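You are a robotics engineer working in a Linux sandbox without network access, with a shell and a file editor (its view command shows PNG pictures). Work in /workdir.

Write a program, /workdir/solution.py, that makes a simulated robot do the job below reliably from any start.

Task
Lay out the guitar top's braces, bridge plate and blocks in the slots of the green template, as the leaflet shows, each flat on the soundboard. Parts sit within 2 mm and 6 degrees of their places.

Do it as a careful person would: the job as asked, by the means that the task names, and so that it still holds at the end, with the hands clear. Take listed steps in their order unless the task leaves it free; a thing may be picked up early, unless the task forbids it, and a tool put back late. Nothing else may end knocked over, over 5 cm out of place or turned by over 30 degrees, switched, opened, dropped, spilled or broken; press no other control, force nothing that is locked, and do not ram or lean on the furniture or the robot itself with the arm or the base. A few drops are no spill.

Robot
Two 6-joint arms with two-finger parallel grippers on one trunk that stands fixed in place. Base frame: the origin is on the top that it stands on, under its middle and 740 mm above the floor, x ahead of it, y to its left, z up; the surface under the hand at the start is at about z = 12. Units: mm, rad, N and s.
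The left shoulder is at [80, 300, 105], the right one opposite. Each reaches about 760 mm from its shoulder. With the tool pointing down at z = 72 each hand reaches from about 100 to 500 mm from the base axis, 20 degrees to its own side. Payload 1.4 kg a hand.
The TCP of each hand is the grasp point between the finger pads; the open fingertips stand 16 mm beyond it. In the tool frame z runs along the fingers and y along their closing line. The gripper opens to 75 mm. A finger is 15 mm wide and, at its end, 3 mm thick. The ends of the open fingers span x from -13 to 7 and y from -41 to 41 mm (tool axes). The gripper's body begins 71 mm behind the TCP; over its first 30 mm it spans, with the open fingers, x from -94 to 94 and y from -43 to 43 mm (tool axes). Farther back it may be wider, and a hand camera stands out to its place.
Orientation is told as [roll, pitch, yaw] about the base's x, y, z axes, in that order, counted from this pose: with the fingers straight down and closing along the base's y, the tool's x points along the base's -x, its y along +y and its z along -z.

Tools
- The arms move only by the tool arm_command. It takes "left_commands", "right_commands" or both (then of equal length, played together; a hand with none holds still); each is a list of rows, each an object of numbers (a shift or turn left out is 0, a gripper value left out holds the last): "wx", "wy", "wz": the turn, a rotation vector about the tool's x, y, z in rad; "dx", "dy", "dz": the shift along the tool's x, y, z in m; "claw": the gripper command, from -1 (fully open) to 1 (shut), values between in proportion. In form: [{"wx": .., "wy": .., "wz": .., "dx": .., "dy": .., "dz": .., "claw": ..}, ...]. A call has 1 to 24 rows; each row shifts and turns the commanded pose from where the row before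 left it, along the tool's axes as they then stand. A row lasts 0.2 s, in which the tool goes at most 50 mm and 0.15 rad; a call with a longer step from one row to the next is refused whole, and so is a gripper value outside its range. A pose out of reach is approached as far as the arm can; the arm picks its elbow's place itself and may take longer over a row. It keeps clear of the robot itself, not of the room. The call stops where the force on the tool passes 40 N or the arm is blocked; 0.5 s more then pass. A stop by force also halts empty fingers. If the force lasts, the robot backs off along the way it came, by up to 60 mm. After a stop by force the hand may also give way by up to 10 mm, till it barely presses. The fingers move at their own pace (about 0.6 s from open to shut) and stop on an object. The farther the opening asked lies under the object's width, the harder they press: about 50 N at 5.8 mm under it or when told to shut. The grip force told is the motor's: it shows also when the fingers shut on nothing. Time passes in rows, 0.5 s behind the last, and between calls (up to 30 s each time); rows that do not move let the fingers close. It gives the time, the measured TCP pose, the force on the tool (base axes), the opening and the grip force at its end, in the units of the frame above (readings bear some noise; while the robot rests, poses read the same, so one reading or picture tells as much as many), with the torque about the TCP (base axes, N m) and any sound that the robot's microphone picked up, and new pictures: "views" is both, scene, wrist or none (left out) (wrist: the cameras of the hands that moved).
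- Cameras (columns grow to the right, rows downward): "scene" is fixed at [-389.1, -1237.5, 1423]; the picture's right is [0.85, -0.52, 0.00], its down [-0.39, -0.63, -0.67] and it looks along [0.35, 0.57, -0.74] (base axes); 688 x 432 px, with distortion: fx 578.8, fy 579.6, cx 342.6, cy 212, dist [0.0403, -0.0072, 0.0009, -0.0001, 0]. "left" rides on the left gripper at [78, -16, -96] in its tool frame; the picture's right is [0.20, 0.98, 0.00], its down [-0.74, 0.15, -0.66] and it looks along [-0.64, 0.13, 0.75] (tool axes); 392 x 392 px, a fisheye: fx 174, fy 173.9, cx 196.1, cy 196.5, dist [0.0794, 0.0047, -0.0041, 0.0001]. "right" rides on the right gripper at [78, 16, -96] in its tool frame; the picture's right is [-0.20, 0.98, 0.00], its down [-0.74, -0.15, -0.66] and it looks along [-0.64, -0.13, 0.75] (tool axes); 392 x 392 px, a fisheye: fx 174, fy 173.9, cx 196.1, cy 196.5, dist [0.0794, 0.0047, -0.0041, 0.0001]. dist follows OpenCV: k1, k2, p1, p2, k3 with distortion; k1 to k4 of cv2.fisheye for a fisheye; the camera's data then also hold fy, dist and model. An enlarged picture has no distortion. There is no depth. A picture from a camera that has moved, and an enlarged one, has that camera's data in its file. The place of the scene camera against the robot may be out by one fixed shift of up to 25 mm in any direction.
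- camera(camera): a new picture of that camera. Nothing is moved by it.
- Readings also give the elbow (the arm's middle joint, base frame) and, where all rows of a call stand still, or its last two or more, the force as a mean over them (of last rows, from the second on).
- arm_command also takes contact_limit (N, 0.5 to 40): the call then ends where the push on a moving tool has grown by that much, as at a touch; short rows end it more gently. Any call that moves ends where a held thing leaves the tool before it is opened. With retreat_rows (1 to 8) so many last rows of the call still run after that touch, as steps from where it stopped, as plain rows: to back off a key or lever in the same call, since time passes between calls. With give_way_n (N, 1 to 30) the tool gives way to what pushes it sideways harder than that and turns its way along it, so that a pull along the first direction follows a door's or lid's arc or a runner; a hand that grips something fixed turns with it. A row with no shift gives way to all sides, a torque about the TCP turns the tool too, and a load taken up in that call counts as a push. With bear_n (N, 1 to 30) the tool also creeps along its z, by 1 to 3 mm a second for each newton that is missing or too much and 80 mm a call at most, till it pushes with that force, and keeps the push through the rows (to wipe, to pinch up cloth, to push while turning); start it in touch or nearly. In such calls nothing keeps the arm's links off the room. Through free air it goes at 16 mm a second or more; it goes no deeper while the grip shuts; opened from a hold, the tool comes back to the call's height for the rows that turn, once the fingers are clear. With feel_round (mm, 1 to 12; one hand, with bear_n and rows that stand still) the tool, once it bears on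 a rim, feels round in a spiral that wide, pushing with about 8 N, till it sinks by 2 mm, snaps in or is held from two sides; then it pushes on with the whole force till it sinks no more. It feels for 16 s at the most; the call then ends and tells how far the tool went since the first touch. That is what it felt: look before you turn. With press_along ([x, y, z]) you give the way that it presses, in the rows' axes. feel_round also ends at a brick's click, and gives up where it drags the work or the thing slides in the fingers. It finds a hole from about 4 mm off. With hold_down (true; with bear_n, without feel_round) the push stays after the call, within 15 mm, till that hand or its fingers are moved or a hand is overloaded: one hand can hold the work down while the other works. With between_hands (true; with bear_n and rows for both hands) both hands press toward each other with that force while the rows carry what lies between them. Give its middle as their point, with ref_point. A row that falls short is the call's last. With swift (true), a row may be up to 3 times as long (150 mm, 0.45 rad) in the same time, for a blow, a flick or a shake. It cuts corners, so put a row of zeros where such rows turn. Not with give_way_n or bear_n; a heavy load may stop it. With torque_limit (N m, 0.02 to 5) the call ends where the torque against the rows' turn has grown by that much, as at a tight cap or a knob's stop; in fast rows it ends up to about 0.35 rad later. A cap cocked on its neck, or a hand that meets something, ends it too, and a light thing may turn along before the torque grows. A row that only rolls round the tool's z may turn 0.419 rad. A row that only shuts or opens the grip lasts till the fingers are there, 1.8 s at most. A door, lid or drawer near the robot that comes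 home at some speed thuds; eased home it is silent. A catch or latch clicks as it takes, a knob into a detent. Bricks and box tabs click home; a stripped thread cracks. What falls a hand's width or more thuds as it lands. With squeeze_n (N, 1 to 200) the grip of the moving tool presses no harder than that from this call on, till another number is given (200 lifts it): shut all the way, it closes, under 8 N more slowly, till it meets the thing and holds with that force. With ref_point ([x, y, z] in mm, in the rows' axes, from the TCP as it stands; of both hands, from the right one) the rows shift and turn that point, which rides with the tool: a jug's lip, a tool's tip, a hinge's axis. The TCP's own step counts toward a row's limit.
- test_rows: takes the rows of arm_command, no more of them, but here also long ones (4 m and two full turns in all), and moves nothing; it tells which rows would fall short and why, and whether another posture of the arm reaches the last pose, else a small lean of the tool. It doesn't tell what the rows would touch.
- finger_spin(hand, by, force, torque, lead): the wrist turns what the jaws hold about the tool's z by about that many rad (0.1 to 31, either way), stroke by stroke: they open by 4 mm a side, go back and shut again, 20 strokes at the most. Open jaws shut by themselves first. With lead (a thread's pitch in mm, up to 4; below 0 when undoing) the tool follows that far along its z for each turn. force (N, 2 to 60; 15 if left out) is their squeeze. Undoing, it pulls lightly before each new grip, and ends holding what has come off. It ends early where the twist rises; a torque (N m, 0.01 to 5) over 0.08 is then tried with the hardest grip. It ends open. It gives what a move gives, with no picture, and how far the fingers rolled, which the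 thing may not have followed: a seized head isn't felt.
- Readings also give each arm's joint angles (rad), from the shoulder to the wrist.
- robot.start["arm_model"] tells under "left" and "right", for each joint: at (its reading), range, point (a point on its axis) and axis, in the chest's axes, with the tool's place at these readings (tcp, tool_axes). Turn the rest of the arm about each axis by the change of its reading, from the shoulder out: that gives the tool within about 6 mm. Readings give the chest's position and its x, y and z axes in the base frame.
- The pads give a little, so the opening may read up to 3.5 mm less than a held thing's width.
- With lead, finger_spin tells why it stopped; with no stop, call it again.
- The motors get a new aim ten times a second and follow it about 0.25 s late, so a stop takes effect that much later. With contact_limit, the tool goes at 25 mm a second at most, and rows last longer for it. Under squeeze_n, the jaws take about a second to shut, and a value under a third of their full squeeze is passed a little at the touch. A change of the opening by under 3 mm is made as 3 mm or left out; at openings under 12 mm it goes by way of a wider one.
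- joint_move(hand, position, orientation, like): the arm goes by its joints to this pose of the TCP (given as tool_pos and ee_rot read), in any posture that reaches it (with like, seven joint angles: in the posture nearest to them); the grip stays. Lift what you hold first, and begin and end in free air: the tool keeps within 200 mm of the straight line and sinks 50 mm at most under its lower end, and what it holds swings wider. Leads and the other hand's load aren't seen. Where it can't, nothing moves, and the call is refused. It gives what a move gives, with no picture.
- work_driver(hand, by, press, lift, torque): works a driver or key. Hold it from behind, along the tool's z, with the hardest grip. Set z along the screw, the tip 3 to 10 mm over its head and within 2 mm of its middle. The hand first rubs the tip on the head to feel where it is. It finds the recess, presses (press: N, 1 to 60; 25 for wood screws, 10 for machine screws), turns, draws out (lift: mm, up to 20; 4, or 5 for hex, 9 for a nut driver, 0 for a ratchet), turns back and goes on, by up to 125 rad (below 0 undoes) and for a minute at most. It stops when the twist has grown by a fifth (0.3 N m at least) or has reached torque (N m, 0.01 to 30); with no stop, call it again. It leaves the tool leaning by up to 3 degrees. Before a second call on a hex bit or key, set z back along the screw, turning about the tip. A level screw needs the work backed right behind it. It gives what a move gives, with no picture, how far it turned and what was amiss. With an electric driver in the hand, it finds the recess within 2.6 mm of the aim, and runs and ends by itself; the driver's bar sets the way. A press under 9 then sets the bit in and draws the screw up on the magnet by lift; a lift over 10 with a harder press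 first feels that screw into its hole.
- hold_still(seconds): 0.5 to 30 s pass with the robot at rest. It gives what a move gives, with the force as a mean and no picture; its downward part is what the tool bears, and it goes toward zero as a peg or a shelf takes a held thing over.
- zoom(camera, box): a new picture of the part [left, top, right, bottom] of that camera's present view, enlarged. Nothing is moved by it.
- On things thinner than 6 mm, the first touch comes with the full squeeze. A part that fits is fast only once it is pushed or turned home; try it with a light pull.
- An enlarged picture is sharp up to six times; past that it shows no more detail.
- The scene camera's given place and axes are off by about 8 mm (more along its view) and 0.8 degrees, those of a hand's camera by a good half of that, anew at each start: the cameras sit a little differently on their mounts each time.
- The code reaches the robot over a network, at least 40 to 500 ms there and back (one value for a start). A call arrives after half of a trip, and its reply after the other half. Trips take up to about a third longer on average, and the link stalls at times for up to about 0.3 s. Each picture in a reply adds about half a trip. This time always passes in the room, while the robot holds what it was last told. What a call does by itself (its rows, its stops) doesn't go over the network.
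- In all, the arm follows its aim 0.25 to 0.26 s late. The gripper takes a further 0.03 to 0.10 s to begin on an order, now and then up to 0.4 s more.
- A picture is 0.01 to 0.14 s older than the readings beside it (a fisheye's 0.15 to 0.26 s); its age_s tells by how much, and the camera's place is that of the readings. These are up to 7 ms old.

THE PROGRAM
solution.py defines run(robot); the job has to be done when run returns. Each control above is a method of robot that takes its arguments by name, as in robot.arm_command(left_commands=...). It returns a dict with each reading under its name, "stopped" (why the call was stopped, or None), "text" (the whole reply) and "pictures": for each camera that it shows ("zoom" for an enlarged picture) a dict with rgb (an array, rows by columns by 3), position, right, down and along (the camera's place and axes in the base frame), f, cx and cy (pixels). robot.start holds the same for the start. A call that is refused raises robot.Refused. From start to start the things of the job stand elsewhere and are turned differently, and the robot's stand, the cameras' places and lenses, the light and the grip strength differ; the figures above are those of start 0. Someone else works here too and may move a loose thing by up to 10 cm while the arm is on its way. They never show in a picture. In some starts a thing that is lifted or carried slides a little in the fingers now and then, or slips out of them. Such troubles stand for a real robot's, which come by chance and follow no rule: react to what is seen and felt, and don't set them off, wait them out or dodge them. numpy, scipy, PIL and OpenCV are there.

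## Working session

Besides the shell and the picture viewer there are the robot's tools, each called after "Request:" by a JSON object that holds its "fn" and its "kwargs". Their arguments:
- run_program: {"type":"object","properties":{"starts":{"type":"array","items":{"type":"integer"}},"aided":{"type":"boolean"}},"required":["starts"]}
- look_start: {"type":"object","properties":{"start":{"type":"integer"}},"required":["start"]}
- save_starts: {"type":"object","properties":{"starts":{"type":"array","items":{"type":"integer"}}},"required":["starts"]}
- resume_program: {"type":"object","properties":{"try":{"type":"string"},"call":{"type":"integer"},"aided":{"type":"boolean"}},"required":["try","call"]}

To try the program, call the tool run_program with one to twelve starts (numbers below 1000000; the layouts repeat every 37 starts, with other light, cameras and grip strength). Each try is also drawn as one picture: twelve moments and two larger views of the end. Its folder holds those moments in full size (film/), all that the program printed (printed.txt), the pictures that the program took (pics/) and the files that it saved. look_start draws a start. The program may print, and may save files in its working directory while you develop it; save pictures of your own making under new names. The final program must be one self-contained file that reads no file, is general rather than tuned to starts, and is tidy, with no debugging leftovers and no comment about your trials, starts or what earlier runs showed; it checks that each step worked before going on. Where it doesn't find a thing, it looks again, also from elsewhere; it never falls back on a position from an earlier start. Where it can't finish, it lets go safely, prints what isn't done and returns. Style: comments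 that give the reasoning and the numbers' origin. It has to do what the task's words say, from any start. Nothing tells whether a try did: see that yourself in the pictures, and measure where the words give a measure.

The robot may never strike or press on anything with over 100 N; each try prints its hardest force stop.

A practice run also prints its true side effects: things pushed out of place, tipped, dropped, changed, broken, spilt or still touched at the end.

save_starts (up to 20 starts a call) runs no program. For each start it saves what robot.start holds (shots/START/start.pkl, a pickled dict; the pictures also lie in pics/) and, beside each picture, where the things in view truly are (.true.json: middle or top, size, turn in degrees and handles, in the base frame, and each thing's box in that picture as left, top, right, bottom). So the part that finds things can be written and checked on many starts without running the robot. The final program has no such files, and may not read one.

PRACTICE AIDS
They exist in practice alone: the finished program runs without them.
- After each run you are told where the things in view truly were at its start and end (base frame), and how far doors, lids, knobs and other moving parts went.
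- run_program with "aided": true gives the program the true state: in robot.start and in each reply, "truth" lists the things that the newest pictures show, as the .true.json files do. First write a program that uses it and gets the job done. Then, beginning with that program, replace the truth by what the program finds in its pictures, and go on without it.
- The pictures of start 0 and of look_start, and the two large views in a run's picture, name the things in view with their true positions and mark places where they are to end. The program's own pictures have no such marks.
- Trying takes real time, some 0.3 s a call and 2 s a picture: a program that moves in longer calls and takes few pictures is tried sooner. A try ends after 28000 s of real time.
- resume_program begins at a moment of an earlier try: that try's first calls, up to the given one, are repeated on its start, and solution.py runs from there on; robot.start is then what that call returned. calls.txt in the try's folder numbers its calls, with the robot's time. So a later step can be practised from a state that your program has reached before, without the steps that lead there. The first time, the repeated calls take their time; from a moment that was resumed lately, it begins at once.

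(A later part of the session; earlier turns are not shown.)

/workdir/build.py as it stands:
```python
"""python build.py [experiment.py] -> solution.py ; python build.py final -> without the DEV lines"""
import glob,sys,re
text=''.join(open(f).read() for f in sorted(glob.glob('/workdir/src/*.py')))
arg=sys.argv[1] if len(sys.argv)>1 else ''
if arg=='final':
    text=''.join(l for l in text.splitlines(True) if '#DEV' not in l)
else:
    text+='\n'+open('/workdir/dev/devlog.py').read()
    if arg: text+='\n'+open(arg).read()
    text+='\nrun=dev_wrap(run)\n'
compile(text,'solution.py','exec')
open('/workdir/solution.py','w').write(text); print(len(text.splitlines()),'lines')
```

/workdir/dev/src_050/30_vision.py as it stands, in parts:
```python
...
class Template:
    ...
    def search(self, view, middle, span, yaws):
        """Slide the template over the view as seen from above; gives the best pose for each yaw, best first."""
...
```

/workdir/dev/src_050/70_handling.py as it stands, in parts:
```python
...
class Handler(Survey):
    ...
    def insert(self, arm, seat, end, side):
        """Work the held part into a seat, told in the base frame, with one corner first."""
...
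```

Request:
{"fn": "run_program", "kwargs": {"starts": [74,106,110,118,134,82,83,84,85,86,87,88]}}

```text
start 74: the program ran to its end; ended at 1846 s after 956 calls; force stops 0; side effects: none; picture: runs/050_start74/film.png
truly, at the start (base frame, mm): lower cross brace middle [360.0, 31.0, 8.0], turned 10.0 degrees; upper cross brace middle [383.0, -484.0, 8.0], turned 4.0 degrees; transverse bar middle [336.0, -28.0, 8.0], turned -1.0 degrees; flat brace middle [279.0, 106.0, 8.0], turned 6.0 degrees; long tone bar middle [294.0, -541.0, 7.0], turned 0.0 degrees; short tone bar middle [60.0, -453.0, 7.0], turned -139.0 degrees; long finger brace middle [89.0, -130.0, 6.0], turned -116.0 degrees; short finger brace middle [122.0, 50.0, 6.0], turned -14.0 degrees; long finger brace middle [210.0, -604.0, 6.0], turned 117.0 degrees; short finger brace middle [150.0, -464.0, 6.0], turned 140.0 degrees; bridge plate middle [421.0, -596.0, 10.0], turned 3.0 degrees; neck block middle [268.0, 189.0, 29.0], turned 120.0 degrees; end block middle [473.0, 115.0, 33.0], turned 24.0 degrees; pickup cover middle [429.0, 340.0, 12.0], turned -95.0 degrees; maple spacer middle [359.0, 285.0, 5.0], turned -87.0 degrees; pole piece middle [299.0, 315.0, 19.0], turned -90.0 degrees
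truly, at the end (base frame, mm): lower cross brace middle [382.0, -258.0, 23.0], turned -45.0 degrees; upper cross brace middle [326.0, -259.0, 23.0], turned -135.0 degrees; transverse bar middle [355.0, -116.0, 23.0], turned 0.0 degrees; flat brace middle [353.0, -93.0, 18.0], turned 0.0 degrees; long tone bar middle [342.0, -356.0, 22.0], turned 20.0 degrees; short tone bar middle [384.0, -382.0, 22.0], turned 20.0 degrees; long finger brace middle [440.0, -262.0, 21.0], turned -135.0 degrees; short finger brace middle [467.0, -301.0, 21.0], turned -135.0 degrees; bridge plate middle [354.0, -289.0, 17.0], turned -90.0 degrees; neck block middle [354.0, -67.0, 44.0], turned 90.0 degrees; end block middle [354.0, -438.0, 48.0], turned -90.0 degrees; pole piece middle [254.0, 395.0, 19.0], turned -90.0 degrees; pole piece middle [254.0, 355.0, 19.0], turned -90.0 degrees; bar magnet middle [247.0, 530.0, 5.0], turned -86.0 degrees; pole piece middle [299.0, 395.0, 19.0], turned -90.0 degrees; pole piece middle [254.0, 315.0, 19.0], turned -90.0 degrees
Setback with the short finger brace: the short finger brace is not where it was.
All parts sit in their slots.

start 106: the program ran to its end; ended at 6971 s after 2992 calls; force stops 0; side effects: none; picture: runs/050_start106/film.png
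truly, at the start (base frame, mm): lower cross brace middle [350.0, 331.0, 8.0], turned -5.0 degrees; upper cross brace middle [446.0, -157.0, 8.0], turned 179.0 degrees; transverse bar middle [439.0, 373.0, 8.0], turned -3.0 degrees; flat brace middle [245.0, 457.0, 7.0], turned -4.0 degrees; long tone bar middle [231.0, -201.0, 7.0], turned 3.0 degrees; short tone bar middle [482.0, -330.0, 7.0], turned -4.0 degrees; long finger brace middle [97.0, 463.0, 6.0], turned 145.0 degrees; short finger brace middle [149.0, 257.0, 6.0], turned 93.0 degrees; long finger brace middle [375.0, -241.0, 6.0], turned -95.0 degrees; short finger brace middle [533.0, -211.0, 6.0], turned -73.0 degrees; bridge plate middle [419.0, -247.0, 10.0], turned 0.0 degrees; neck block middle [361.0, 497.0, 29.0], turned 111.0 degrees; end block middle [432.0, 496.0, 33.0], turned -45.0 degrees; leaflet middle [624.0, 103.0, 133.0], turned -86.0 degrees; pole piece middle [299.0, 625.0, 19.0], turned -90.0 degrees; maple spacer middle [359.0, 635.0, 5.0], turned -87.0 degrees
truly, at the end (base frame, mm): upper cross brace middle [326.0, 92.0, 23.0], turned -135.0 degrees; long tone bar middle [342.0, -5.0, 22.0], turned 20.0 degrees; short tone bar middle [383.0, -32.0, 22.0], turned 20.0 degrees; long finger brace middle [441.0, 88.0, 21.0], turned 45.0 degrees; long finger brace middle [267.0, 88.0, 21.0], turned -45.0 degrees; short finger brace middle [241.0, 49.0, 21.0], turned 135.0 degrees; bridge plate middle [354.0, 61.0, 17.0], turned -90.0 degrees; neck block middle [354.0, 282.0, 44.0], turned -90.0 degrees; end block middle [354.0, -89.0, 48.0], turned -90.0 degrees; maple spacer middle [359.0, 635.0, 5.0], turned -87.0 degrees
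Setback with the flat brace: the fingers missed the flat brace.
Setback with the flat brace: the fingers missed the flat brace.
Setback with the upper cross brace: the upper cross brace does not go into its slot.
Setback with the upper cross brace: the upper cross brace does not go into its slot.
Setback with the upper cross brace: the upper cross brace does not go into its slot.
Setback with the upper cross brace: the upper cross brace does not go into its slot.
Setback with the upper cross brace: the upper cross brace does not go into its slot.
Setback with the long finger brace: the template does not show.
Setback with the short finger brace: the template does not show.
Setback with the neck block: the template does not show.
Setback with the neck block: the template does not show.
Setback with the neck block: the template does not show.
Setback with the neck block: the template does not show.
Setback with the neck block: the template does not show.
Setback with the neck block: the template does not show.
Setback with the neck block: the template does not show.
Setback with the neck block: the template does not show.
Setback with the neck block: the template does not show.
Setback with the neck block: the template does not show.
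Setback with the neck block: the template does not show.
Setback with the transverse bar: the transverse bar does not go into its slot.
All parts sit in their slots.

start 110: the program ran to its end; ended at 2062 s after 1042 calls; force stops 0; side effects: none; picture: runs/050_start110/film.png
truly, at the start (base frame, mm): lower cross brace middle [370.0, -172.0, 8.0], turned -12.0 degrees; upper cross brace middle [345.0, -707.0, 8.0], turned -1.0 degrees; transverse bar middle [126.0, -144.0, 8.0], turned -77.0 degrees; flat brace middle [281.0, -106.0, 11.0], turned -5.0 degrees; long tone bar middle [301.0, -743.0, 7.0], turned -5.0 degrees; short tone bar middle [87.0, -640.0, 7.0], turned 121.0 degrees; long finger brace middle [428.0, -28.0, 6.0], turned 76.0 degrees; short finger brace middle [362.0, -17.0, 6.0], turned 141.0 degrees; long finger brace middle [351.0, -894.0, 6.0], turned -107.0 degrees; short finger brace middle [164.0, -612.0, 6.0], turned -3.0 degrees; bridge plate middle [419.0, -797.0, 10.0], turned 0.0 degrees; neck block middle [608.0, -162.0, 29.0], turned 172.0 degrees; end block middle [479.0, -35.0, 33.0], turned 27.0 degrees; maple spacer middle [359.0, 185.0, 5.0], turned -93.0 degrees; pole piece middle [299.0, 195.0, 19.0], turned -90.0 degrees; leaflet middle [588.0, 330.0, 133.0], turned -90.0 degrees
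truly, at the end (base frame, mm): lower cross brace middle [382.0, -458.0, 23.0], turned -45.0 degrees; upper cross brace middle [326.0, -457.0, 23.0], turned -135.0 degrees; transverse bar middle [353.0, -316.0, 23.0], turned 180.0 degrees; flat brace middle [353.0, -293.0, 18.0], turned -180.0 degrees; long tone bar middle [342.0, -555.0, 22.0], turned 20.0 degrees; short tone bar middle [385.0, -582.0, 22.0], turned -160.0 degrees; long finger brace middle [440.0, -463.0, 21.0], turned 45.0 degrees; short finger brace middle [241.0, -501.0, 21.0], turned 135.0 degrees; long finger brace middle [267.0, -462.0, 21.0], turned 135.0 degrees; short finger brace middle [467.0, -501.0, 21.0], turned 45.0 degrees; bridge plate middle [354.0, -489.0, 17.0], turned -90.0 degrees; neck block middle [354.0, -267.0, 44.0], turned 90.0 degrees; end block middle [354.0, -638.0, 48.0], turned -90.0 degrees; pickup base plate middle [254.0, 495.0, 18.0], turned -90.0 degrees; bar magnet middle [247.0, 330.0, 5.0], turned -86.0 degrees; wound coil middle [334.0, 495.0, 6.0], turned -94.0 degrees
Setback with the bridge plate: something lies under the fingers beside the bridge plate.
All parts sit in their slots.

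start 118: the program ran to its end; ended at 1942 s after 935 calls; force stops 0; side effects: none; picture: runs/050_start118/film.png
truly, at the start (base frame, mm): lower cross brace middle [256.0, -82.0, 8.0], turned -3.0 degrees; upper cross brace middle [95.0, -588.0, 8.0], turned 90.0 degrees; transverse bar middle [190.0, 73.0, 8.0], turned -19.0 degrees; flat brace middle [343.0, -33.0, 3.0], turned 1.0 degrees; long tone bar middle [371.0, -672.0, 7.0], turned 82.0 degrees; short tone bar middle [285.0, -739.0, 7.0], turned 89.0 degrees; long finger brace middle [640.0, -62.0, 6.0], turned -63.0 degrees; short finger brace middle [297.0, -117.0, 6.0], turned 13.0 degrees; long finger brace middle [100.0, -788.0, 6.0], turned 107.0 degrees; short finger brace middle [48.0, -604.0, 6.0], turned -165.0 degrees; bridge plate middle [419.0, -697.0, 10.0], turned 0.0 degrees; neck block middle [508.0, 110.0, 29.0], turned 103.0 degrees; end block middle [466.0, 28.0, 33.0], turned -36.0 degrees; pickup cover middle [429.0, 240.0, 12.0], turned -95.0 degrees; maple spacer middle [359.0, 285.0, 5.0], turned -93.0 degrees; pole piece middle [299.0, 295.0, 19.0], turned -90.0 degrees
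truly, at the end (base frame, mm): lower cross brace middle [382.0, -358.0, 23.0], turned -45.0 degrees; upper cross brace middle [325.0, -359.0, 23.0], turned -135.0 degrees; transverse bar middle [353.0, -216.0, 23.0], turned 0.0 degrees; flat brace middle [354.0, -193.0, 18.0], turned 0.0 degrees; long tone bar middle [341.0, -456.0, 22.0], turned -160.0 degrees; short tone bar middle [384.0, -482.0, 22.0], turned -160.0 degrees; long finger brace middle [440.0, -363.0, 21.0], turned 46.0 degrees; short finger brace middle [466.0, -402.0, 21.0], turned 45.0 degrees; long finger brace middle [268.0, -363.0, 21.0], turned 135.0 degrees; short finger brace middle [241.0, -401.0, 21.0], turned 135.0 degrees; bridge plate middle [354.0, -389.0, 17.0], turned -91.0 degrees; neck block middle [354.0, -166.0, 44.0], turned -90.0 degrees; end block middle [354.0, -539.0, 48.0], turned -90.0 degrees; bar magnet middle [247.0, 430.0, 5.0], turned -86.0 degrees; pickup base plate middle [254.0, 595.0, 18.0], turned -90.0 degrees; pole piece middle [254.0, 295.0, 19.0], turned -90.0 degrees
All parts sit in their slots.

start 134: the program ran to its end; ended at 2426 s after 1170 calls; force stops 0; side effects: none; picture: runs/050_start134/film.png
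truly, at the start (base frame, mm): lower cross brace middle [300.0, -97.0, 8.0], turned 178.0 degrees; upper cross brace middle [286.0, -618.0, 8.0], turned 1.0 degrees; transverse bar middle [122.0, 54.0, 8.0], turned 105.0 degrees; flat brace middle [292.0, -56.0, 3.0], turned 3.0 degrees; long tone bar middle [86.0, -680.0, 7.0], turned 18.0 degrees; short tone bar middle [276.0, -816.0, 7.0], turned 33.0 degrees; long finger brace middle [144.0, -188.0, 6.0], turned -94.0 degrees; short finger brace middle [480.0, -43.0, 6.0], turned 75.0 degrees; long finger brace middle [617.0, -694.0, 6.0], turned -112.0 degrees; short finger brace middle [592.0, -564.0, 6.0], turned 6.0 degrees; bridge plate middle [419.0, -697.0, 10.0], turned 0.0 degrees; neck block middle [271.0, 46.0, 29.0], turned 63.0 degrees; end block middle [496.0, 50.0, 33.0], turned -47.0 degrees; pickup cover middle [429.0, 240.0, 12.0], turned -95.0 degrees; maple spacer middle [359.0, 285.0, 5.0], turned -93.0 degrees; pole piece middle [299.0, 295.0, 19.0], turned -90.0 degrees
truly, at the end (base frame, mm): lower cross brace middle [382.0, -358.0, 23.0], turned -45.0 degrees; upper cross brace middle [326.0, -359.0, 23.0], turned -135.0 degrees; transverse bar middle [353.0, -216.0, 23.0], turned 0.0 degrees; flat brace middle [354.0, -193.0, 18.0], turned 0.0 degrees; long tone bar middle [341.0, -455.0, 22.0], turned 20.0 degrees; short tone bar middle [384.0, -482.0, 22.0], turned -160.0 degrees; long finger brace middle [440.0, -362.0, 21.0], turned 45.0 degrees; short finger brace middle [241.0, -401.0, 21.0], turned 135.0 degrees; long finger brace middle [267.0, -362.0, 21.0], turned -45.0 degrees; short finger brace middle [467.0, -401.0, 21.0], turned 45.0 degrees; bridge plate middle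 [355.0, -389.0, 17.0], turned -90.0 degrees; neck block middle [354.0, -167.0, 44.0], turned -90.0 degrees; end block middle [354.0, -539.0, 48.0], turned -90.0 degrees; bar magnet middle [247.0, 430.0, 5.0], turned -86.0 degrees; pickup base plate middle [254.0, 595.0, 18.0], turned -90.0 degrees; pole piece middle [254.0, 295.0, 19.0], turned -90.0 degrees
All parts sit in their slots.

start 82: the program ran to its end; ended at 2191 s after 1006 calls; force stops 0; side effects: none; picture: runs/050_start82/film.png
truly, at the start (base frame, mm): lower cross brace middle [585.0, 118.0, 8.0], turned -100.0 degrees; upper cross brace middle [251.0, -491.0, 8.0], turned 175.0 degrees; transverse bar middle [203.0, -14.0, 8.0], turned -169.0 degrees; flat brace middle [246.0, 66.0, 3.0], turned -11.0 degrees; long tone bar middle [233.0, -639.0, 7.0], turned 13.0 degrees; short tone bar middle [286.0, -559.0, 7.0], turned -6.0 degrees; long finger brace middle [371.0, 106.0, 6.0], turned -96.0 degrees; short finger brace middle [382.0, -16.0, 6.0], turned -134.0 degrees; long finger brace middle [248.0, -708.0, 6.0], turned 166.0 degrees; short finger brace middle [332.0, -707.0, 6.0], turned -140.0 degrees; bridge plate middle [419.0, -597.0, 10.0], turned 0.0 degrees; neck block middle [443.0, 40.0, 29.0], turned -1.0 degrees; end block middle [312.0, 188.0, 33.0], turned -25.0 degrees; pickup cover middle [429.0, 340.0, 12.0], turned -95.0 degrees; maple spacer middle [359.0, 285.0, 5.0], turned -87.0 degrees; pole piece middle [299.0, 315.0, 19.0], turned -90.0 degrees
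truly, at the end (base frame, mm): lower cross brace middle [382.0, -258.0, 23.0], turned -45.0 degrees; upper cross brace middle [325.0, -259.0, 23.0], turned -135.0 degrees; transverse bar middle [354.0, -116.0, 23.0], turned 180.0 degrees; flat brace middle [353.0, -93.0, 18.0], turned 0.0 degrees; long tone bar middle [341.0, -355.0, 22.0], turned -160.0 degrees; short tone bar middle [383.0, -382.0, 22.0], turned 20.0 degrees; long finger brace middle [440.0, -263.0, 21.0], turned -135.0 degrees; short finger brace middle [467.0, -301.0, 21.0], turned -135.0 degrees; long finger brace middle [268.0, -262.0, 21.0], turned 135.0 degrees; short finger brace middle [241.0, -302.0, 21.0], turned 135.0 degrees; bridge plate middle [354.0, -289.0, 17.0], turned -90.0 degrees; neck block middle [354.0, -67.0, 44.0], turned 90.0 degrees; end block middle [354.0, -439.0, 48.0], turned -90.0 degrees; pole piece middle [254.0, 395.0, 19.0], turned -90.0 degrees; bar magnet middle [247.0, 530.0, 5.0], turned -86.0 degrees; pole piece middle [254.0, 355.0, 19.0], turned -90.0 degrees
The neck block has to be set upright.
All parts sit in their slots.

start 83: the program ran to its end; ended at 2280 s after 1084 calls; force stops 0; side effects: none; picture: runs/050_start83/film.png
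truly, at the start (base frame, mm): lower cross brace middle [146.0, -44.0, 8.0], turned 108.0 degrees; upper cross brace middle [217.0, -429.0, 8.0], turned 18.0 degrees; transverse bar middle [159.0, 244.0, 8.0], turned -101.0 degrees; flat brace middle [253.0, 124.0, 3.0], turned 0.0 degrees; long tone bar middle [350.0, -595.0, 7.0], turned 97.0 degrees; short tone bar middle [164.0, -556.0, 7.0], turned -172.0 degrees; long finger brace middle [382.0, 288.0, 6.0], turned -165.0 degrees; short finger brace middle [437.0, 183.0, 6.0], turned -19.0 degrees; long finger brace middle [607.0, -437.0, 6.0], turned 114.0 degrees; short finger brace middle [287.0, -544.0, 6.0], turned 8.0 degrees; bridge plate middle [419.0, -497.0, 10.0], turned 0.0 degrees; neck block middle [241.0, 263.0, 29.0], turned 167.0 degrees; end block middle [505.0, 252.0, 33.0], turned 5.0 degrees; maple spacer middle [359.0, 385.0, 5.0], turned -87.0 degrees; pole piece middle [299.0, 375.0, 19.0], turned -90.0 degrees; pickup cover middle [429.0, 440.0, 12.0], turned -95.0 degrees
truly, at the end (base frame, mm): lower cross brace middle [382.0, -158.0, 23.0], turned -45.0 degrees; upper cross brace middle [325.0, -159.0, 23.0], turned -135.0 degrees; transverse bar middle [353.0, -16.0, 23.0], turned 0.0 degrees; flat brace middle [353.0, 7.0, 18.0], turned 0.0 degrees; long tone bar middle [341.0, -255.0, 22.0], turned -160.0 degrees; short tone bar middle [384.0, -282.0, 22.0], turned -160.0 degrees; long finger brace middle [441.0, -162.0, 21.0], turned -135.0 degrees; short finger brace middle [241.0, -201.0, 21.0], turned -45.0 degrees; long finger brace middle [267.0, -162.0, 21.0], turned 135.0 degrees; short finger brace middle [466.0, -201.0, 21.0], turned 45.0 degrees; bridge plate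 middle [354.0, -189.0, 17.0], turned -90.0 degrees; neck block middle [354.0, 33.0, 44.0], turned 90.0 degrees; end block middle [354.0, -339.0, 48.0], turned -90.0 degrees; pole piece middle [254.0, 415.0, 19.0], turned -90.0 degrees; pole piece middle [254.0, 375.0, 19.0], turned -90.0 degrees; pole piece middle [299.0, 375.0, 19.0], turned -90.0 degrees
Setback with the long finger brace: the long finger brace is not where it was.
Setback with the long finger brace: the long finger brace is not where it was.
Setback with the long finger brace: the long finger brace is not where it was.
All parts sit in their slots.

start 84: the program ran to its end; ended at 1932 s after 871 calls; force stops 0; side effects: none; picture: runs/050_start84/film.png
truly, at the start (base frame, mm): lower cross brace middle [460.0, 10.0, 8.0], turned 180.0 degrees; upper cross brace middle [184.0, -715.0, 8.0], turned -21.0 degrees; transverse bar middle [330.0, 41.0, 8.0], turned 3.0 degrees; flat brace middle [274.0, 93.0, 11.0], turned 1.0 degrees; long tone bar middle [145.0, -379.0, 7.0], turned -87.0 degrees; short tone bar middle [239.0, -505.0, 7.0], turned 6.0 degrees; long finger brace middle [221.0, 157.0, 6.0], turned 147.0 degrees; short finger brace middle [477.0, 124.0, 6.0], turned 135.0 degrees; long finger brace middle [134.0, -564.0, 6.0], turned -43.0 degrees; short finger brace middle [191.0, -592.0, 6.0], turned 87.0 degrees; bridge plate middle [419.0, -597.0, 10.0], turned 0.0 degrees; neck block middle [361.0, 201.0, 29.0], turned -154.0 degrees; end block middle [410.0, 104.0, 33.0], turned -17.0 degrees; pickup cover middle [429.0, 340.0, 12.0], turned -95.0 degrees; maple spacer middle [359.0, 285.0, 5.0], turned -87.0 degrees; pole piece middle [299.0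, 315.0, 19.0], turned -90.0 degrees
truly, at the end (base frame, mm): lower cross brace middle [382.0, -258.0, 23.0], turned -45.0 degrees; upper cross brace middle [326.0, -258.0, 23.0], turned -135.0 degrees; transverse bar middle [355.0, -116.0, 23.0], turned 0.0 degrees; flat brace middle [353.0, -93.0, 18.0], turned 180.0 degrees; long tone bar middle [342.0, -355.0, 22.0], turned 20.0 degrees; short tone bar middle [383.0, -383.0, 22.0], turned 20.0 degrees; long finger brace middle [268.0, -262.0, 21.0], turned 135.0 degrees; short finger brace middle [241.0, -301.0, 21.0], turned -45.0 degrees; long finger brace middle [441.0, -262.0, 21.0], turned 44.0 degrees; short finger brace middle [466.0, -302.0, 21.0], turned -135.0 degrees; bridge plate middle [355.0, -289.0, 17.0], turned -91.0 degrees; neck block middle [354.0, -67.0, 44.0], turned -90.0 degrees; end block middle [354.0, -437.0, 48.0], turned -90.0 degrees; pole piece middle [254.0, 395.0, 19.0], turned -90.0 degrees; pole piece middle [254.0, 355.0, 19.0], turned -90.0 degrees; pole piece middle [299.0, 395.0, 19.0], turned -90.0 degrees
All parts sit in their slots.

start 85: the program ran to its end; ended at 2333 s after 1077 calls; force stops 0; side effects: none; picture: runs/050_start85/film.png
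truly, at the start (base frame, mm): lower cross brace middle [215.0, -31.0, 8.0], turned -172.0 degrees; upper cross brace middle [348.0, -519.0, 8.0], turned 1.0 degrees; transverse bar middle [340.0, 201.0, 8.0], turned 10.0 degrees; flat brace middle [223.0, 67.0, 3.0], turned 6.0 degrees; long tone bar middle [165.0, -386.0, 7.0], turned -101.0 degrees; short tone bar middle [203.0, -613.0, 7.0], turned 126.0 degrees; long finger brace middle [224.0, 139.0, 6.0], turned -18.0 degrees; short finger brace middle [384.0, 99.0, 6.0], turned 65.0 degrees; long finger brace middle [330.0, -663.0, 6.0], turned -135.0 degrees; short finger brace middle [305.0, -764.0, 6.0], turned 97.0 degrees; bridge plate middle [421.0, -597.0, 10.0], turned -4.0 degrees; neck block middle [433.0, 25.0, 29.0], turned -147.0 degrees; end block middle [437.0, 116.0, 33.0], turned -47.0 degrees; pickup cover middle [429.0, 340.0, 12.0], turned -95.0 degrees; maple spacer middle [359.0, 285.0, 5.0], turned -87.0 degrees; pole piece middle [299.0, 315.0, 19.0], turned -90.0 degrees
truly, at the end (base frame, mm): lower cross brace middle [382.0, -258.0, 23.0], turned -45.0 degrees; upper cross brace middle [325.0, -259.0, 23.0], turned -135.0 degrees; transverse bar middle [355.0, -116.0, 23.0], turned 0.0 degrees; flat brace middle [354.0, -93.0, 18.0], turned 180.0 degrees; long tone bar middle [341.0, -355.0, 22.0], turned 20.0 degrees; short tone bar middle [383.0, -382.0, 22.0], turned -160.0 degrees; long finger brace middle [267.0, -262.0, 21.0], turned -45.0 degrees; short finger brace middle [467.0, -301.0, 21.0], turned 45.0 degrees; long finger brace middle [440.0, -263.0, 21.0], turned 45.0 degrees; short finger brace middle [241.0, -301.0, 21.0], turned 135.0 degrees; bridge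 plate middle [354.0, -289.0, 17.0], turned -90.0 degrees; neck block middle [354.0, -68.0, 44.0], turned -90.0 degrees; end block middle [354.0, -438.0, 48.0], turned -90.0 degrees; bar magnet middle [247.0, 530.0, 5.0], turned -86.0 degrees; pickup base plate middle [254.0, 695.0, 18.0], turned -90.0 degrees; maple spacer middle [359.0, 385.0, 5.0], turned -93.0 degrees
Setback with the flat brace: something lies under the fingers beside the flat brace.
All parts sit in their slots.

start 86: the program ran to its end; ended at 2400 s after 1085 calls; force stops 0; side effects: none; picture: runs/050_start86/film.png
truly, at the start (base frame, mm): lower cross brace middle [285.0, 94.0, 8.0], turned 14.0 degrees; upper cross brace middle [486.0, -553.0, 8.0], turned -80.0 degrees; transverse bar middle [220.0, 306.0, 8.0], turned -179.0 degrees; flat brace middle [399.0, 180.0, 3.0], turned -7.0 degrees; long tone bar middle [263.0, -382.0, 7.0], turned -2.0 degrees; short tone bar middle [280.0, -467.0, 7.0], turned 33.0 degrees; long finger brace middle [454.0, 301.0, 6.0], turned -42.0 degrees; short finger brace middle [511.0, 97.0, 6.0], turned -115.0 degrees; long finger brace middle [71.0, -427.0, 6.0], turned -40.0 degrees; short finger brace middle [110.0, -521.0, 6.0], turned -16.0 degrees; bridge plate middle [419.0, -497.0, 10.0], turned 0.0 degrees; neck block middle [275.0, 243.0, 29.0], turned -92.0 degrees; end block middle [394.0, 244.0, 33.0], turned 29.0 degrees; maple spacer middle [359.0, 385.0, 5.0], turned -87.0 degrees; pole piece middle [299.0, 375.0, 19.0], turned -90.0 degrees; pickup cover middle [429.0, 440.0, 12.0], turned -95.0 degrees
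truly, at the end (base frame, mm): lower cross brace middle [382.0, -158.0, 23.0], turned -45.0 degrees; upper cross brace middle [325.0, -159.0, 23.0], turned -135.0 degrees; transverse bar middle [354.0, -16.0, 23.0], turned 180.0 degrees; flat brace middle [354.0, 7.0, 18.0], turned 0.0 degrees; long tone bar middle [341.0, -255.0, 22.0], turned 20.0 degrees; short tone bar middle [383.0, -282.0, 22.0], turned -160.0 degrees; long finger brace middle [440.0, -163.0, 21.0], turned -135.0 degrees; short finger brace middle [467.0, -201.0, 21.0], turned -135.0 degrees; long finger brace middle [268.0, -162.0, 21.0], turned 135.0 degrees; short finger brace middle [242.0, -201.0, 21.0], turned 135.0 degrees; bridge plate middle [354.0, -189.0, 17.0], turned -90.0 degrees; neck block middle [354.0, 33.0, 44.0], turned -90.0 degrees; end block middle [354.0, -338.0, 48.0], turned -90.0 degrees; bar magnet middle [247.0, 630.0, 5.0], turned -86.0 degrees
All parts sit in their slots.

start 87: the program ran to its end; ended at 2203 s after 1010 calls; force stops 0; side effects: none; picture: runs/050_start87/film.png
truly, at the start (base frame, mm): lower cross brace middle [358.0, -20.0, 8.0], turned 3.0 degrees; upper cross brace middle [472.0, -484.0, 8.0], turned 178.0 degrees; transverse bar middle [335.0, 32.0, 8.0], turned -6.0 degrees; flat brace middle [210.0, 110.0, 3.0], turned -1.0 degrees; long tone bar middle [227.0, -540.0, 7.0], turned 9.0 degrees; short tone bar middle [92.0, -620.0, 7.0], turned 26.0 degrees; long finger brace middle [175.0, 210.0, 6.0], turned 10.0 degrees; short finger brace middle [205.0, 41.0, 6.0], turned -60.0 degrees; long finger brace middle [604.0, -578.0, 6.0], turned -151.0 degrees; short finger brace middle [292.0,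 -627.0, 6.0], turned -80.0 degrees; bridge plate middle [419.0, -597.0, 10.0], turned 0.0 degrees; neck block middle [583.0, 54.0, 29.0], turned -90.0 degrees; end block middle [353.0, 150.0, 33.0], turned 3.0 degrees; pickup cover middle [429.0, 340.0, 12.0], turned -95.0 degrees; maple spacer middle [359.0, 285.0, 5.0], turned -87.0 degrees; pole piece middle [299.0, 315.0, 19.0], turned -90.0 degrees
truly, at the end (base frame, mm): lower cross brace middle [382.0, -259.0, 23.0], turned -45.0 degrees; upper cross brace middle [326.0, -259.0, 23.0], turned -135.0 degrees; transverse bar middle [354.0, -116.0, 23.0], turned 0.0 degrees; flat brace middle [354.0, -93.0, 18.0], turned 0.0 degrees; long tone bar middle [341.0, -355.0, 22.0], turned 20.0 degrees; short tone bar middle [384.0, -382.0, 22.0], turned -160.0 degrees; long finger brace middle [268.0, -263.0, 21.0], turned 135.0 degrees; short finger brace middle [242.0, -302.0, 21.0], turned 135.0 degrees; long finger brace middle [441.0, -262.0, 21.0], turned -135.0 degrees; short finger brace middle [466.0, -302.0, 21.0], turned 45.0 degrees; bridge plate middle [354.0, -289.0, 17.0], turned -90.0 degrees; neck block middle [354.0, -67.0, 44.0], turned -90.0 degrees; end block middle [354.0, -438.0, 48.0], turned -90.0 degrees; pole piece middle [254.0, 395.0, 19.0], turned -90.0 degrees; bar magnet middle [247.0, 530.0, 5.0], turned -86.0 degrees; pole piece middle [254.0, 355.0, 19.0], turned -90.0 degrees
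Setback with the flat brace: something lies under the fingers beside the flat brace.
Setback with the flat brace: something lies under the fingers beside the flat brace.
All parts sit in their slots.

start 88: the program ran to its end; ended at 1884 s after 954 calls; force stops 0; side effects: none; picture: runs/050_start88/film.png
truly, at the start (base frame, mm): lower cross brace middle [345.0, -19.0, 8.0], turned -3.0 degrees; upper cross brace middle [472.0, -480.0, 8.0], turned -6.0 degrees; transverse bar middle [313.0, 26.0, 8.0], turned 1.0 degrees; flat brace middle [206.0, 92.0, 7.0], turned 35.0 degrees; long tone bar middle [300.0, -612.0, 7.0], turned -30.0 degrees; short tone bar middle [135.0, -341.0, 7.0], turned 84.0 degrees; long finger brace middle [322.0, 211.0, 6.0], turned -144.0 degrees; short finger brace middle [570.0, 102.0, 6.0], turned 66.0 degrees; long finger brace middle [231.0, -509.0, 6.0], turned -154.0 degrees; short finger brace middle [348.0, -726.0, 6.0], turned 143.0 degrees; bridge plate middle [419.0, -597.0, 10.0], turned 0.0 degrees; neck block middle [474.0, 137.0, 29.0], turned -13.0 degrees; end block middle [461.0, 51.0, 33.0], turned 7.0 degrees; pickup cover middle [429.0, 340.0, 12.0], turned -95.0 degrees; maple spacer middle [359.0, 285.0, 5.0], turned -87.0 degrees; pole piece middle [299.0, 315.0, 19.0], turned -90.0 degrees
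truly, at the end (base frame, mm): lower cross brace middle [382.0, -258.0, 23.0], turned -45.0 degrees; upper cross brace middle [326.0, -258.0, 23.0], turned -135.0 degrees; transverse bar middle [353.0, -116.0, 23.0], turned 0.0 degrees; flat brace middle [353.0, -93.0, 18.0], turned -180.0 degrees; long tone bar middle [342.0, -355.0, 22.0], turned 20.0 degrees; short tone bar middle [384.0, -382.0, 22.0], turned 20.0 degrees; long finger brace middle [440.0, -262.0, 21.0], turned -135.0 degrees; short finger brace middle [467.0, -301.0, 21.0], turned -136.0 degrees; long finger brace middle [268.0, -263.0, 21.0], turned 135.0 degrees; short finger brace middle [241.0, -301.0, 21.0], turned 135.0 degrees; bridge plate middle [354.0, -289.0, 17.0], turned -90.0 degrees; neck block middle [354.0, -67.0, 44.0], turned 90.0 degrees; end block middle [354.0, -438.0, 48.0], turned -91.0 degrees; bar magnet middle [247.0, 530.0, 5.0], turned -86.0 degrees; pole piece middle [299.0, 355.0, 19.0], turned -90.0 degrees; pole piece middle [299.0, 315.0, 19.0], turned -90.0 degrees
Setback with the long finger brace: the long finger brace is not where it was.
All parts sit in their slots.
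```

```bash
cd /workdir; ls runs/050_start106/pics | wc -l; ls runs/050_start106/pics | sed -n '1,6p;$p' | tr '\n' ' '; ls runs/050_start106
```

```text
1654
000_left.json 000_left.png 000_right.json 000_right.png 000_scene.json 000_scene.png 995_zoom.png calls.txt
film
film.png
pics
printed.txt
solution.py
```

View /workdir/runs/050_start106/film.png

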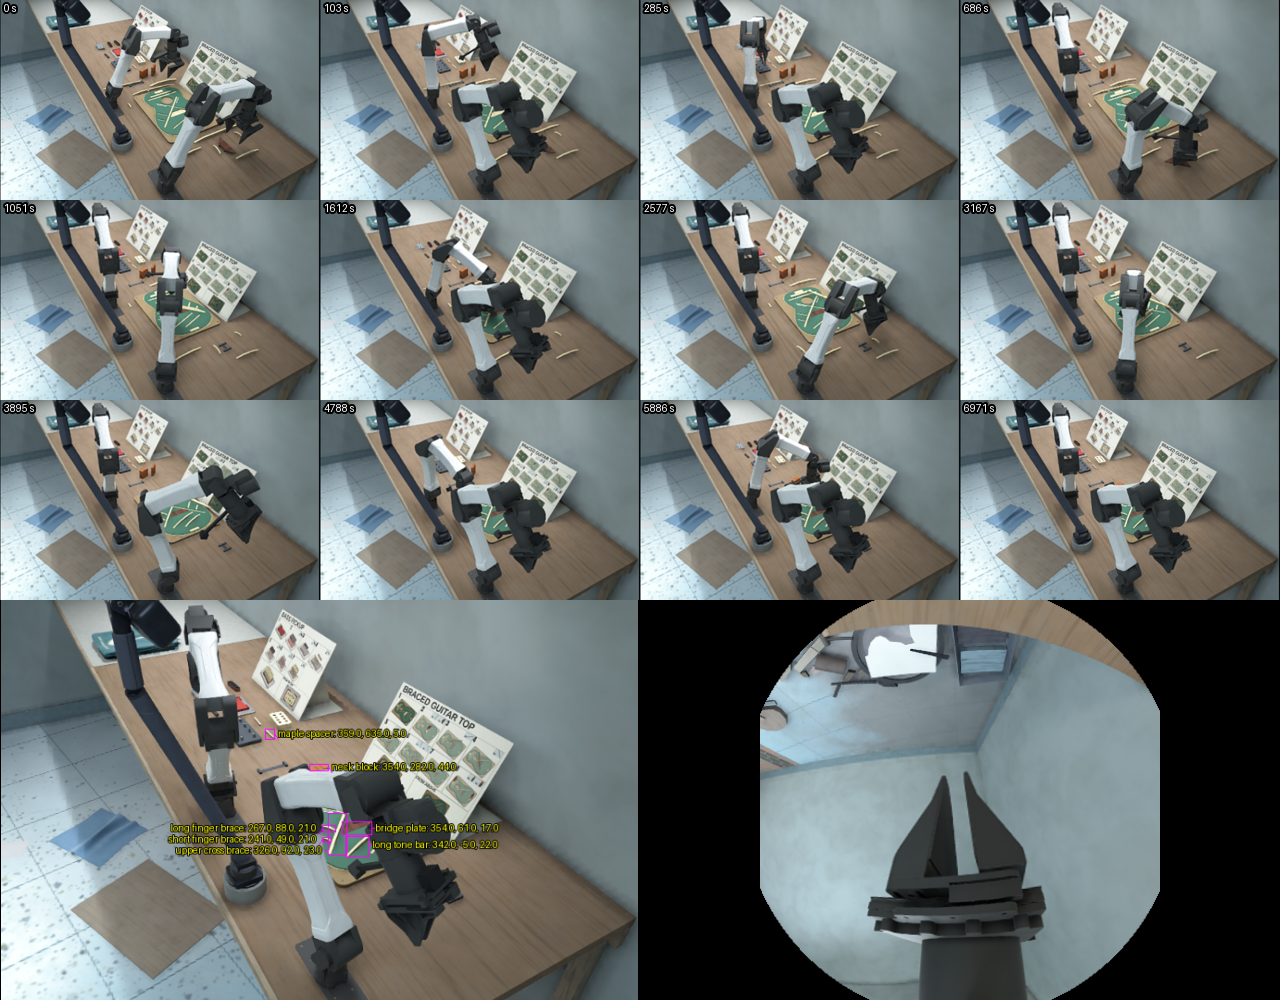

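```bash
cd /workdir; python build.py; python - <<'E'
import glob,cv2,numpy as np,re,sys
sys.path.insert(0,'dev')
fs=sorted(glob.glob('runs/050_start106/pics/*.png'),key=lambda f:int(re.search(r'/(\d+)_[a-z]+.png',f)[1]))
print(len(fs),[f.split('/')[-1] for f in fs[:12]],fs[-1])
sel=fs[3:9]+fs[560:572]
ims=[]
for f in sel:
    im=cv2.resize(cv2.imread(f),(260,260)); cv2.putText(im,f.split('/')[-1][:-4],(3,14),0,0.5,(0,255,255),1); ims.append(im)
cv2.imwrite('view/a.png',np.vstack([np.hstack(ims[i:i+6]) for i in (0,6,12)]))
E
```

```text
2655 lines
827 ['000_scene.png', '000_left.png', '000_right.png', '002_zoom.png', '004_zoom.png', '007_zoom.png', '011_zoom.png', '013_zoom.png', '016_zoom.png', '020_left.png', '023_left.png', '026_left.png'] runs/050_start106/pics/3082_right.png
```

View /workdir/view/a.png

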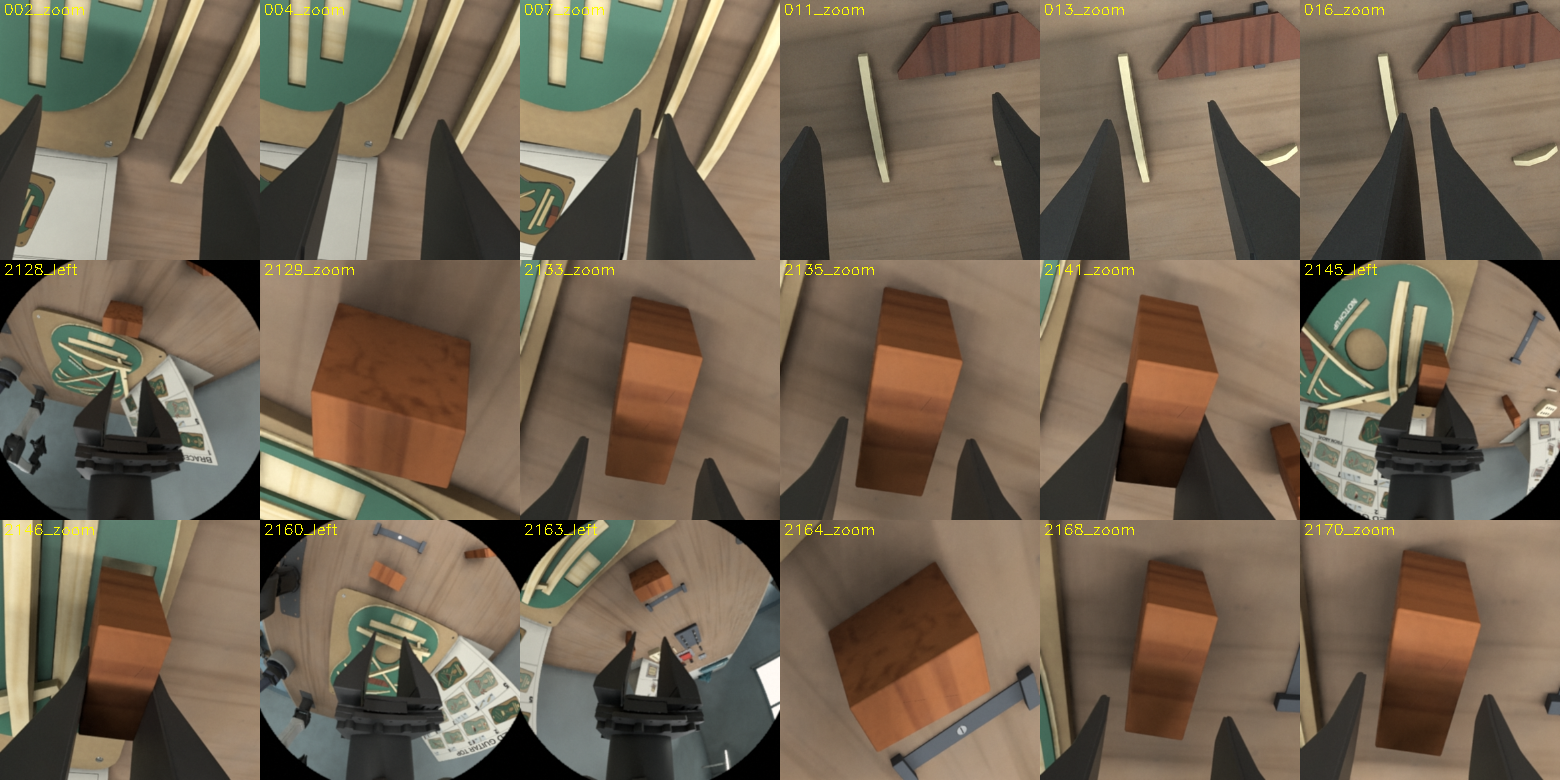

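Request:
{"fn": "run_program", "kwargs": {"starts": [106,82]}}

```text
start 106: the program ran to its end; ended at 2114 s after 970 calls; force stops 0; side effects: none; picture: runs/051_start106/film.png
truly, at the start (base frame, mm): lower cross brace middle [350.0, 331.0, 8.0], turned -5.0 degrees; upper cross brace middle [446.0, -157.0, 8.0], turned 179.0 degrees; transverse bar middle [439.0, 373.0, 8.0], turned -3.0 degrees; flat brace middle [245.0, 457.0, 7.0], turned -4.0 degrees; long tone bar middle [231.0, -201.0, 7.0], turned 3.0 degrees; short tone bar middle [482.0, -330.0, 7.0], turned -4.0 degrees; long finger brace middle [97.0, 463.0, 6.0], turned 145.0 degrees; short finger brace middle [149.0, 257.0, 6.0], turned 93.0 degrees; long finger brace middle [375.0, -241.0, 6.0], turned -95.0 degrees; short finger brace middle [533.0, -211.0, 6.0], turned -73.0 degrees; bridge plate middle [419.0, -247.0, 10.0], turned 0.0 degrees; neck block middle [361.0, 497.0, 29.0], turned 111.0 degrees; end block middle [432.0, 496.0, 33.0], turned -45.0 degrees; leaflet middle [624.0, 103.0, 133.0], turned -86.0 degrees; pole piece middle [299.0, 625.0, 19.0], turned -90.0 degrees; maple spacer middle [359.0, 635.0, 5.0], turned -87.0 degrees
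truly, at the end (base frame, mm): lower cross brace middle [382.0, 91.0, 23.0], turned -45.0 degrees; upper cross brace middle [326.0, 92.0, 23.0], turned -135.0 degrees; transverse bar middle [353.0, 234.0, 23.0], turned 0.0 degrees; flat brace middle [354.0, 257.0, 18.0], turned 0.0 degrees; long tone bar middle [343.0, -5.0, 22.0], turned 20.0 degrees; short tone bar middle [383.0, -32.0, 22.0], turned 20.0 degrees; long finger brace middle [268.0, 87.0, 21.0], turned -45.0 degrees; short finger brace middle [241.0, 48.0, 21.0], turned 135.0 degrees; long finger brace middle [441.0, 88.0, 21.0], turned -135.0 degrees; short finger brace middle [466.0, 49.0, 21.0], turned -135.0 degrees; bridge plate middle [355.0, 61.0, 17.0], turned -90.0 degrees; neck block middle [354.0, 283.0, 44.0], turned 90.0 degrees; end block middle [354.0, -88.0, 48.0], turned -90.0 degrees; maple spacer middle [359.0, 635.0, 5.0], turned -87.0 degrees
Setback with the flat brace: the flat brace is not where it was.
All parts sit in their slots.

start 82: the program ran to its end; ended at 2226 s after 1045 calls; force stops 0; side effects: none; picture: runs/051_start82/film.png
truly, at the start (base frame, mm): lower cross brace middle [585.0, 118.0, 8.0], turned -100.0 degrees; upper cross brace middle [251.0, -491.0, 8.0], turned 175.0 degrees; transverse bar middle [203.0, -14.0, 8.0], turned -169.0 degrees; flat brace middle [246.0, 66.0, 3.0], turned -11.0 degrees; long tone bar middle [233.0, -639.0, 7.0], turned 13.0 degrees; short tone bar middle [286.0, -559.0, 7.0], turned -6.0 degrees; long finger brace middle [371.0, 106.0, 6.0], turned -96.0 degrees; short finger brace middle [382.0, -16.0, 6.0], turned -134.0 degrees; long finger brace middle [248.0, -708.0, 6.0],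 turned 166.0 degrees; short finger brace middle [332.0, -707.0, 6.0], turned -140.0 degrees; bridge plate middle [419.0, -597.0, 10.0], turned 0.0 degrees; neck block middle [443.0, 40.0, 29.0], turned -1.0 degrees; end block middle [312.0, 188.0, 33.0], turned -25.0 degrees; pickup cover middle [429.0, 340.0, 12.0], turned -95.0 degrees; maple spacer middle [359.0, 285.0, 5.0], turned -87.0 degrees; pole piece middle [299.0, 315.0, 19.0], turned -90.0 degrees
truly, at the end (base frame, mm): lower cross brace middle [382.0, -258.0, 23.0], turned -45.0 degrees; upper cross brace middle [325.0, -258.0, 23.0], turned -135.0 degrees; transverse bar middle [354.0, -116.0, 23.0], turned 180.0 degrees; flat brace middle [353.0, -93.0, 18.0], turned 0.0 degrees; long tone bar middle [341.0, -356.0, 22.0], turned 20.0 degrees; short tone bar middle [384.0, -382.0, 22.0], turned 20.0 degrees; long finger brace middle [440.0, -262.0, 21.0], turned -135.0 degrees; short finger brace middle [467.0, -302.0, 21.0], turned -135.0 degrees; long finger brace middle [267.0, -262.0, 21.0], turned -45.0 degrees; short finger brace middle [241.0, -301.0, 21.0], turned 135.0 degrees; bridge plate middle [354.0, -289.0, 17.0], turned -90.0 degrees; neck block middle [354.0, -66.0, 44.0], turned 90.0 degrees; end block middle [354.0, -438.0, 48.0], turned -90.0 degrees; pole piece middle [254.0, 395.0, 19.0], turned -90.0 degrees; bar magnet middle [247.0, 530.0, 5.0], turned -86.0 degrees; pole piece middle [254.0, 355.0, 19.0], turned -90.0 degrees
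Setback with the flat brace: something lies under the fingers beside the flat brace.
All parts sit in their slots.
```

```bash
cd /workdir; ls; ls runs | tail -30; wc -l src/*; ls runs/050_start106 ; ls runs/050_start106/pics | wc -l; cat runs/050_start106/printed.txt | cut -c1-200
```

```text
build.py
dev
pics
runs
shots
solution.py
src
start0
view
048_start67
048_start69
048_start70
048_start72
049_start101
049_start105
049_start108
049_start73
049_start75
049_start76
049_start77
049_start78
049_start79
049_start80
049_start81
049_start97
050_start106
050_start110
050_start118
050_start134
050_start74
050_start82
050_start83
050_start84
050_start85
050_start86
050_start87
050_start88
051_start106
051_start82
   199 src/10_geometry.py
   154 src/20_kit.py
   357 src/30_vision.py
   205 src/35_parts.py
   269 src/40_arm.py
   233 src/50_space.py
    68 src/55_grasps.py
   378 src/60_survey.py
   370 src/70_handling.py
   324 src/80_job.py
  2557 total
calls.txt
film
film.png
pics
printed.txt
solution.py
1654
Setback with the flat brace: the fingers missed the flat brace.
Setback with the flat brace: the fingers missed the flat brace.
Setback with the upper cross brace: the upper cross brace does not go into its slot.
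Setback with the upper cross brace: the upper cross brace does not go into its slot.
Setback with the upper cross brace: the upper cross brace does not go into its slot.
Setback with the upper cross brace: the upper cross brace does not go into its slot.
Setback with the upper cross brace: the upper cross brace does not go into its slot.
Setback with the long finger brace: the template does not show.
Setback with the short finger brace: the template does not show.
Setback with the neck block: the template does not show.
Setback with the neck block: the template does not show.
Setback with the neck block: the template does not show.
Setback with the neck block: the template does not show.
Setback with the neck block: the template does not show.
Setback with the neck block: the template does not show.
Setback with the neck block: the template does not show.
Setback with the neck block: the template does not show.
Setback with the neck block: the template does not show.
Setback with the neck block: the template does not show.
Setback with the neck block: the template does not show.
Setback with the transverse bar: the transverse bar does not go into its slot.
All parts sit in their slots.
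```

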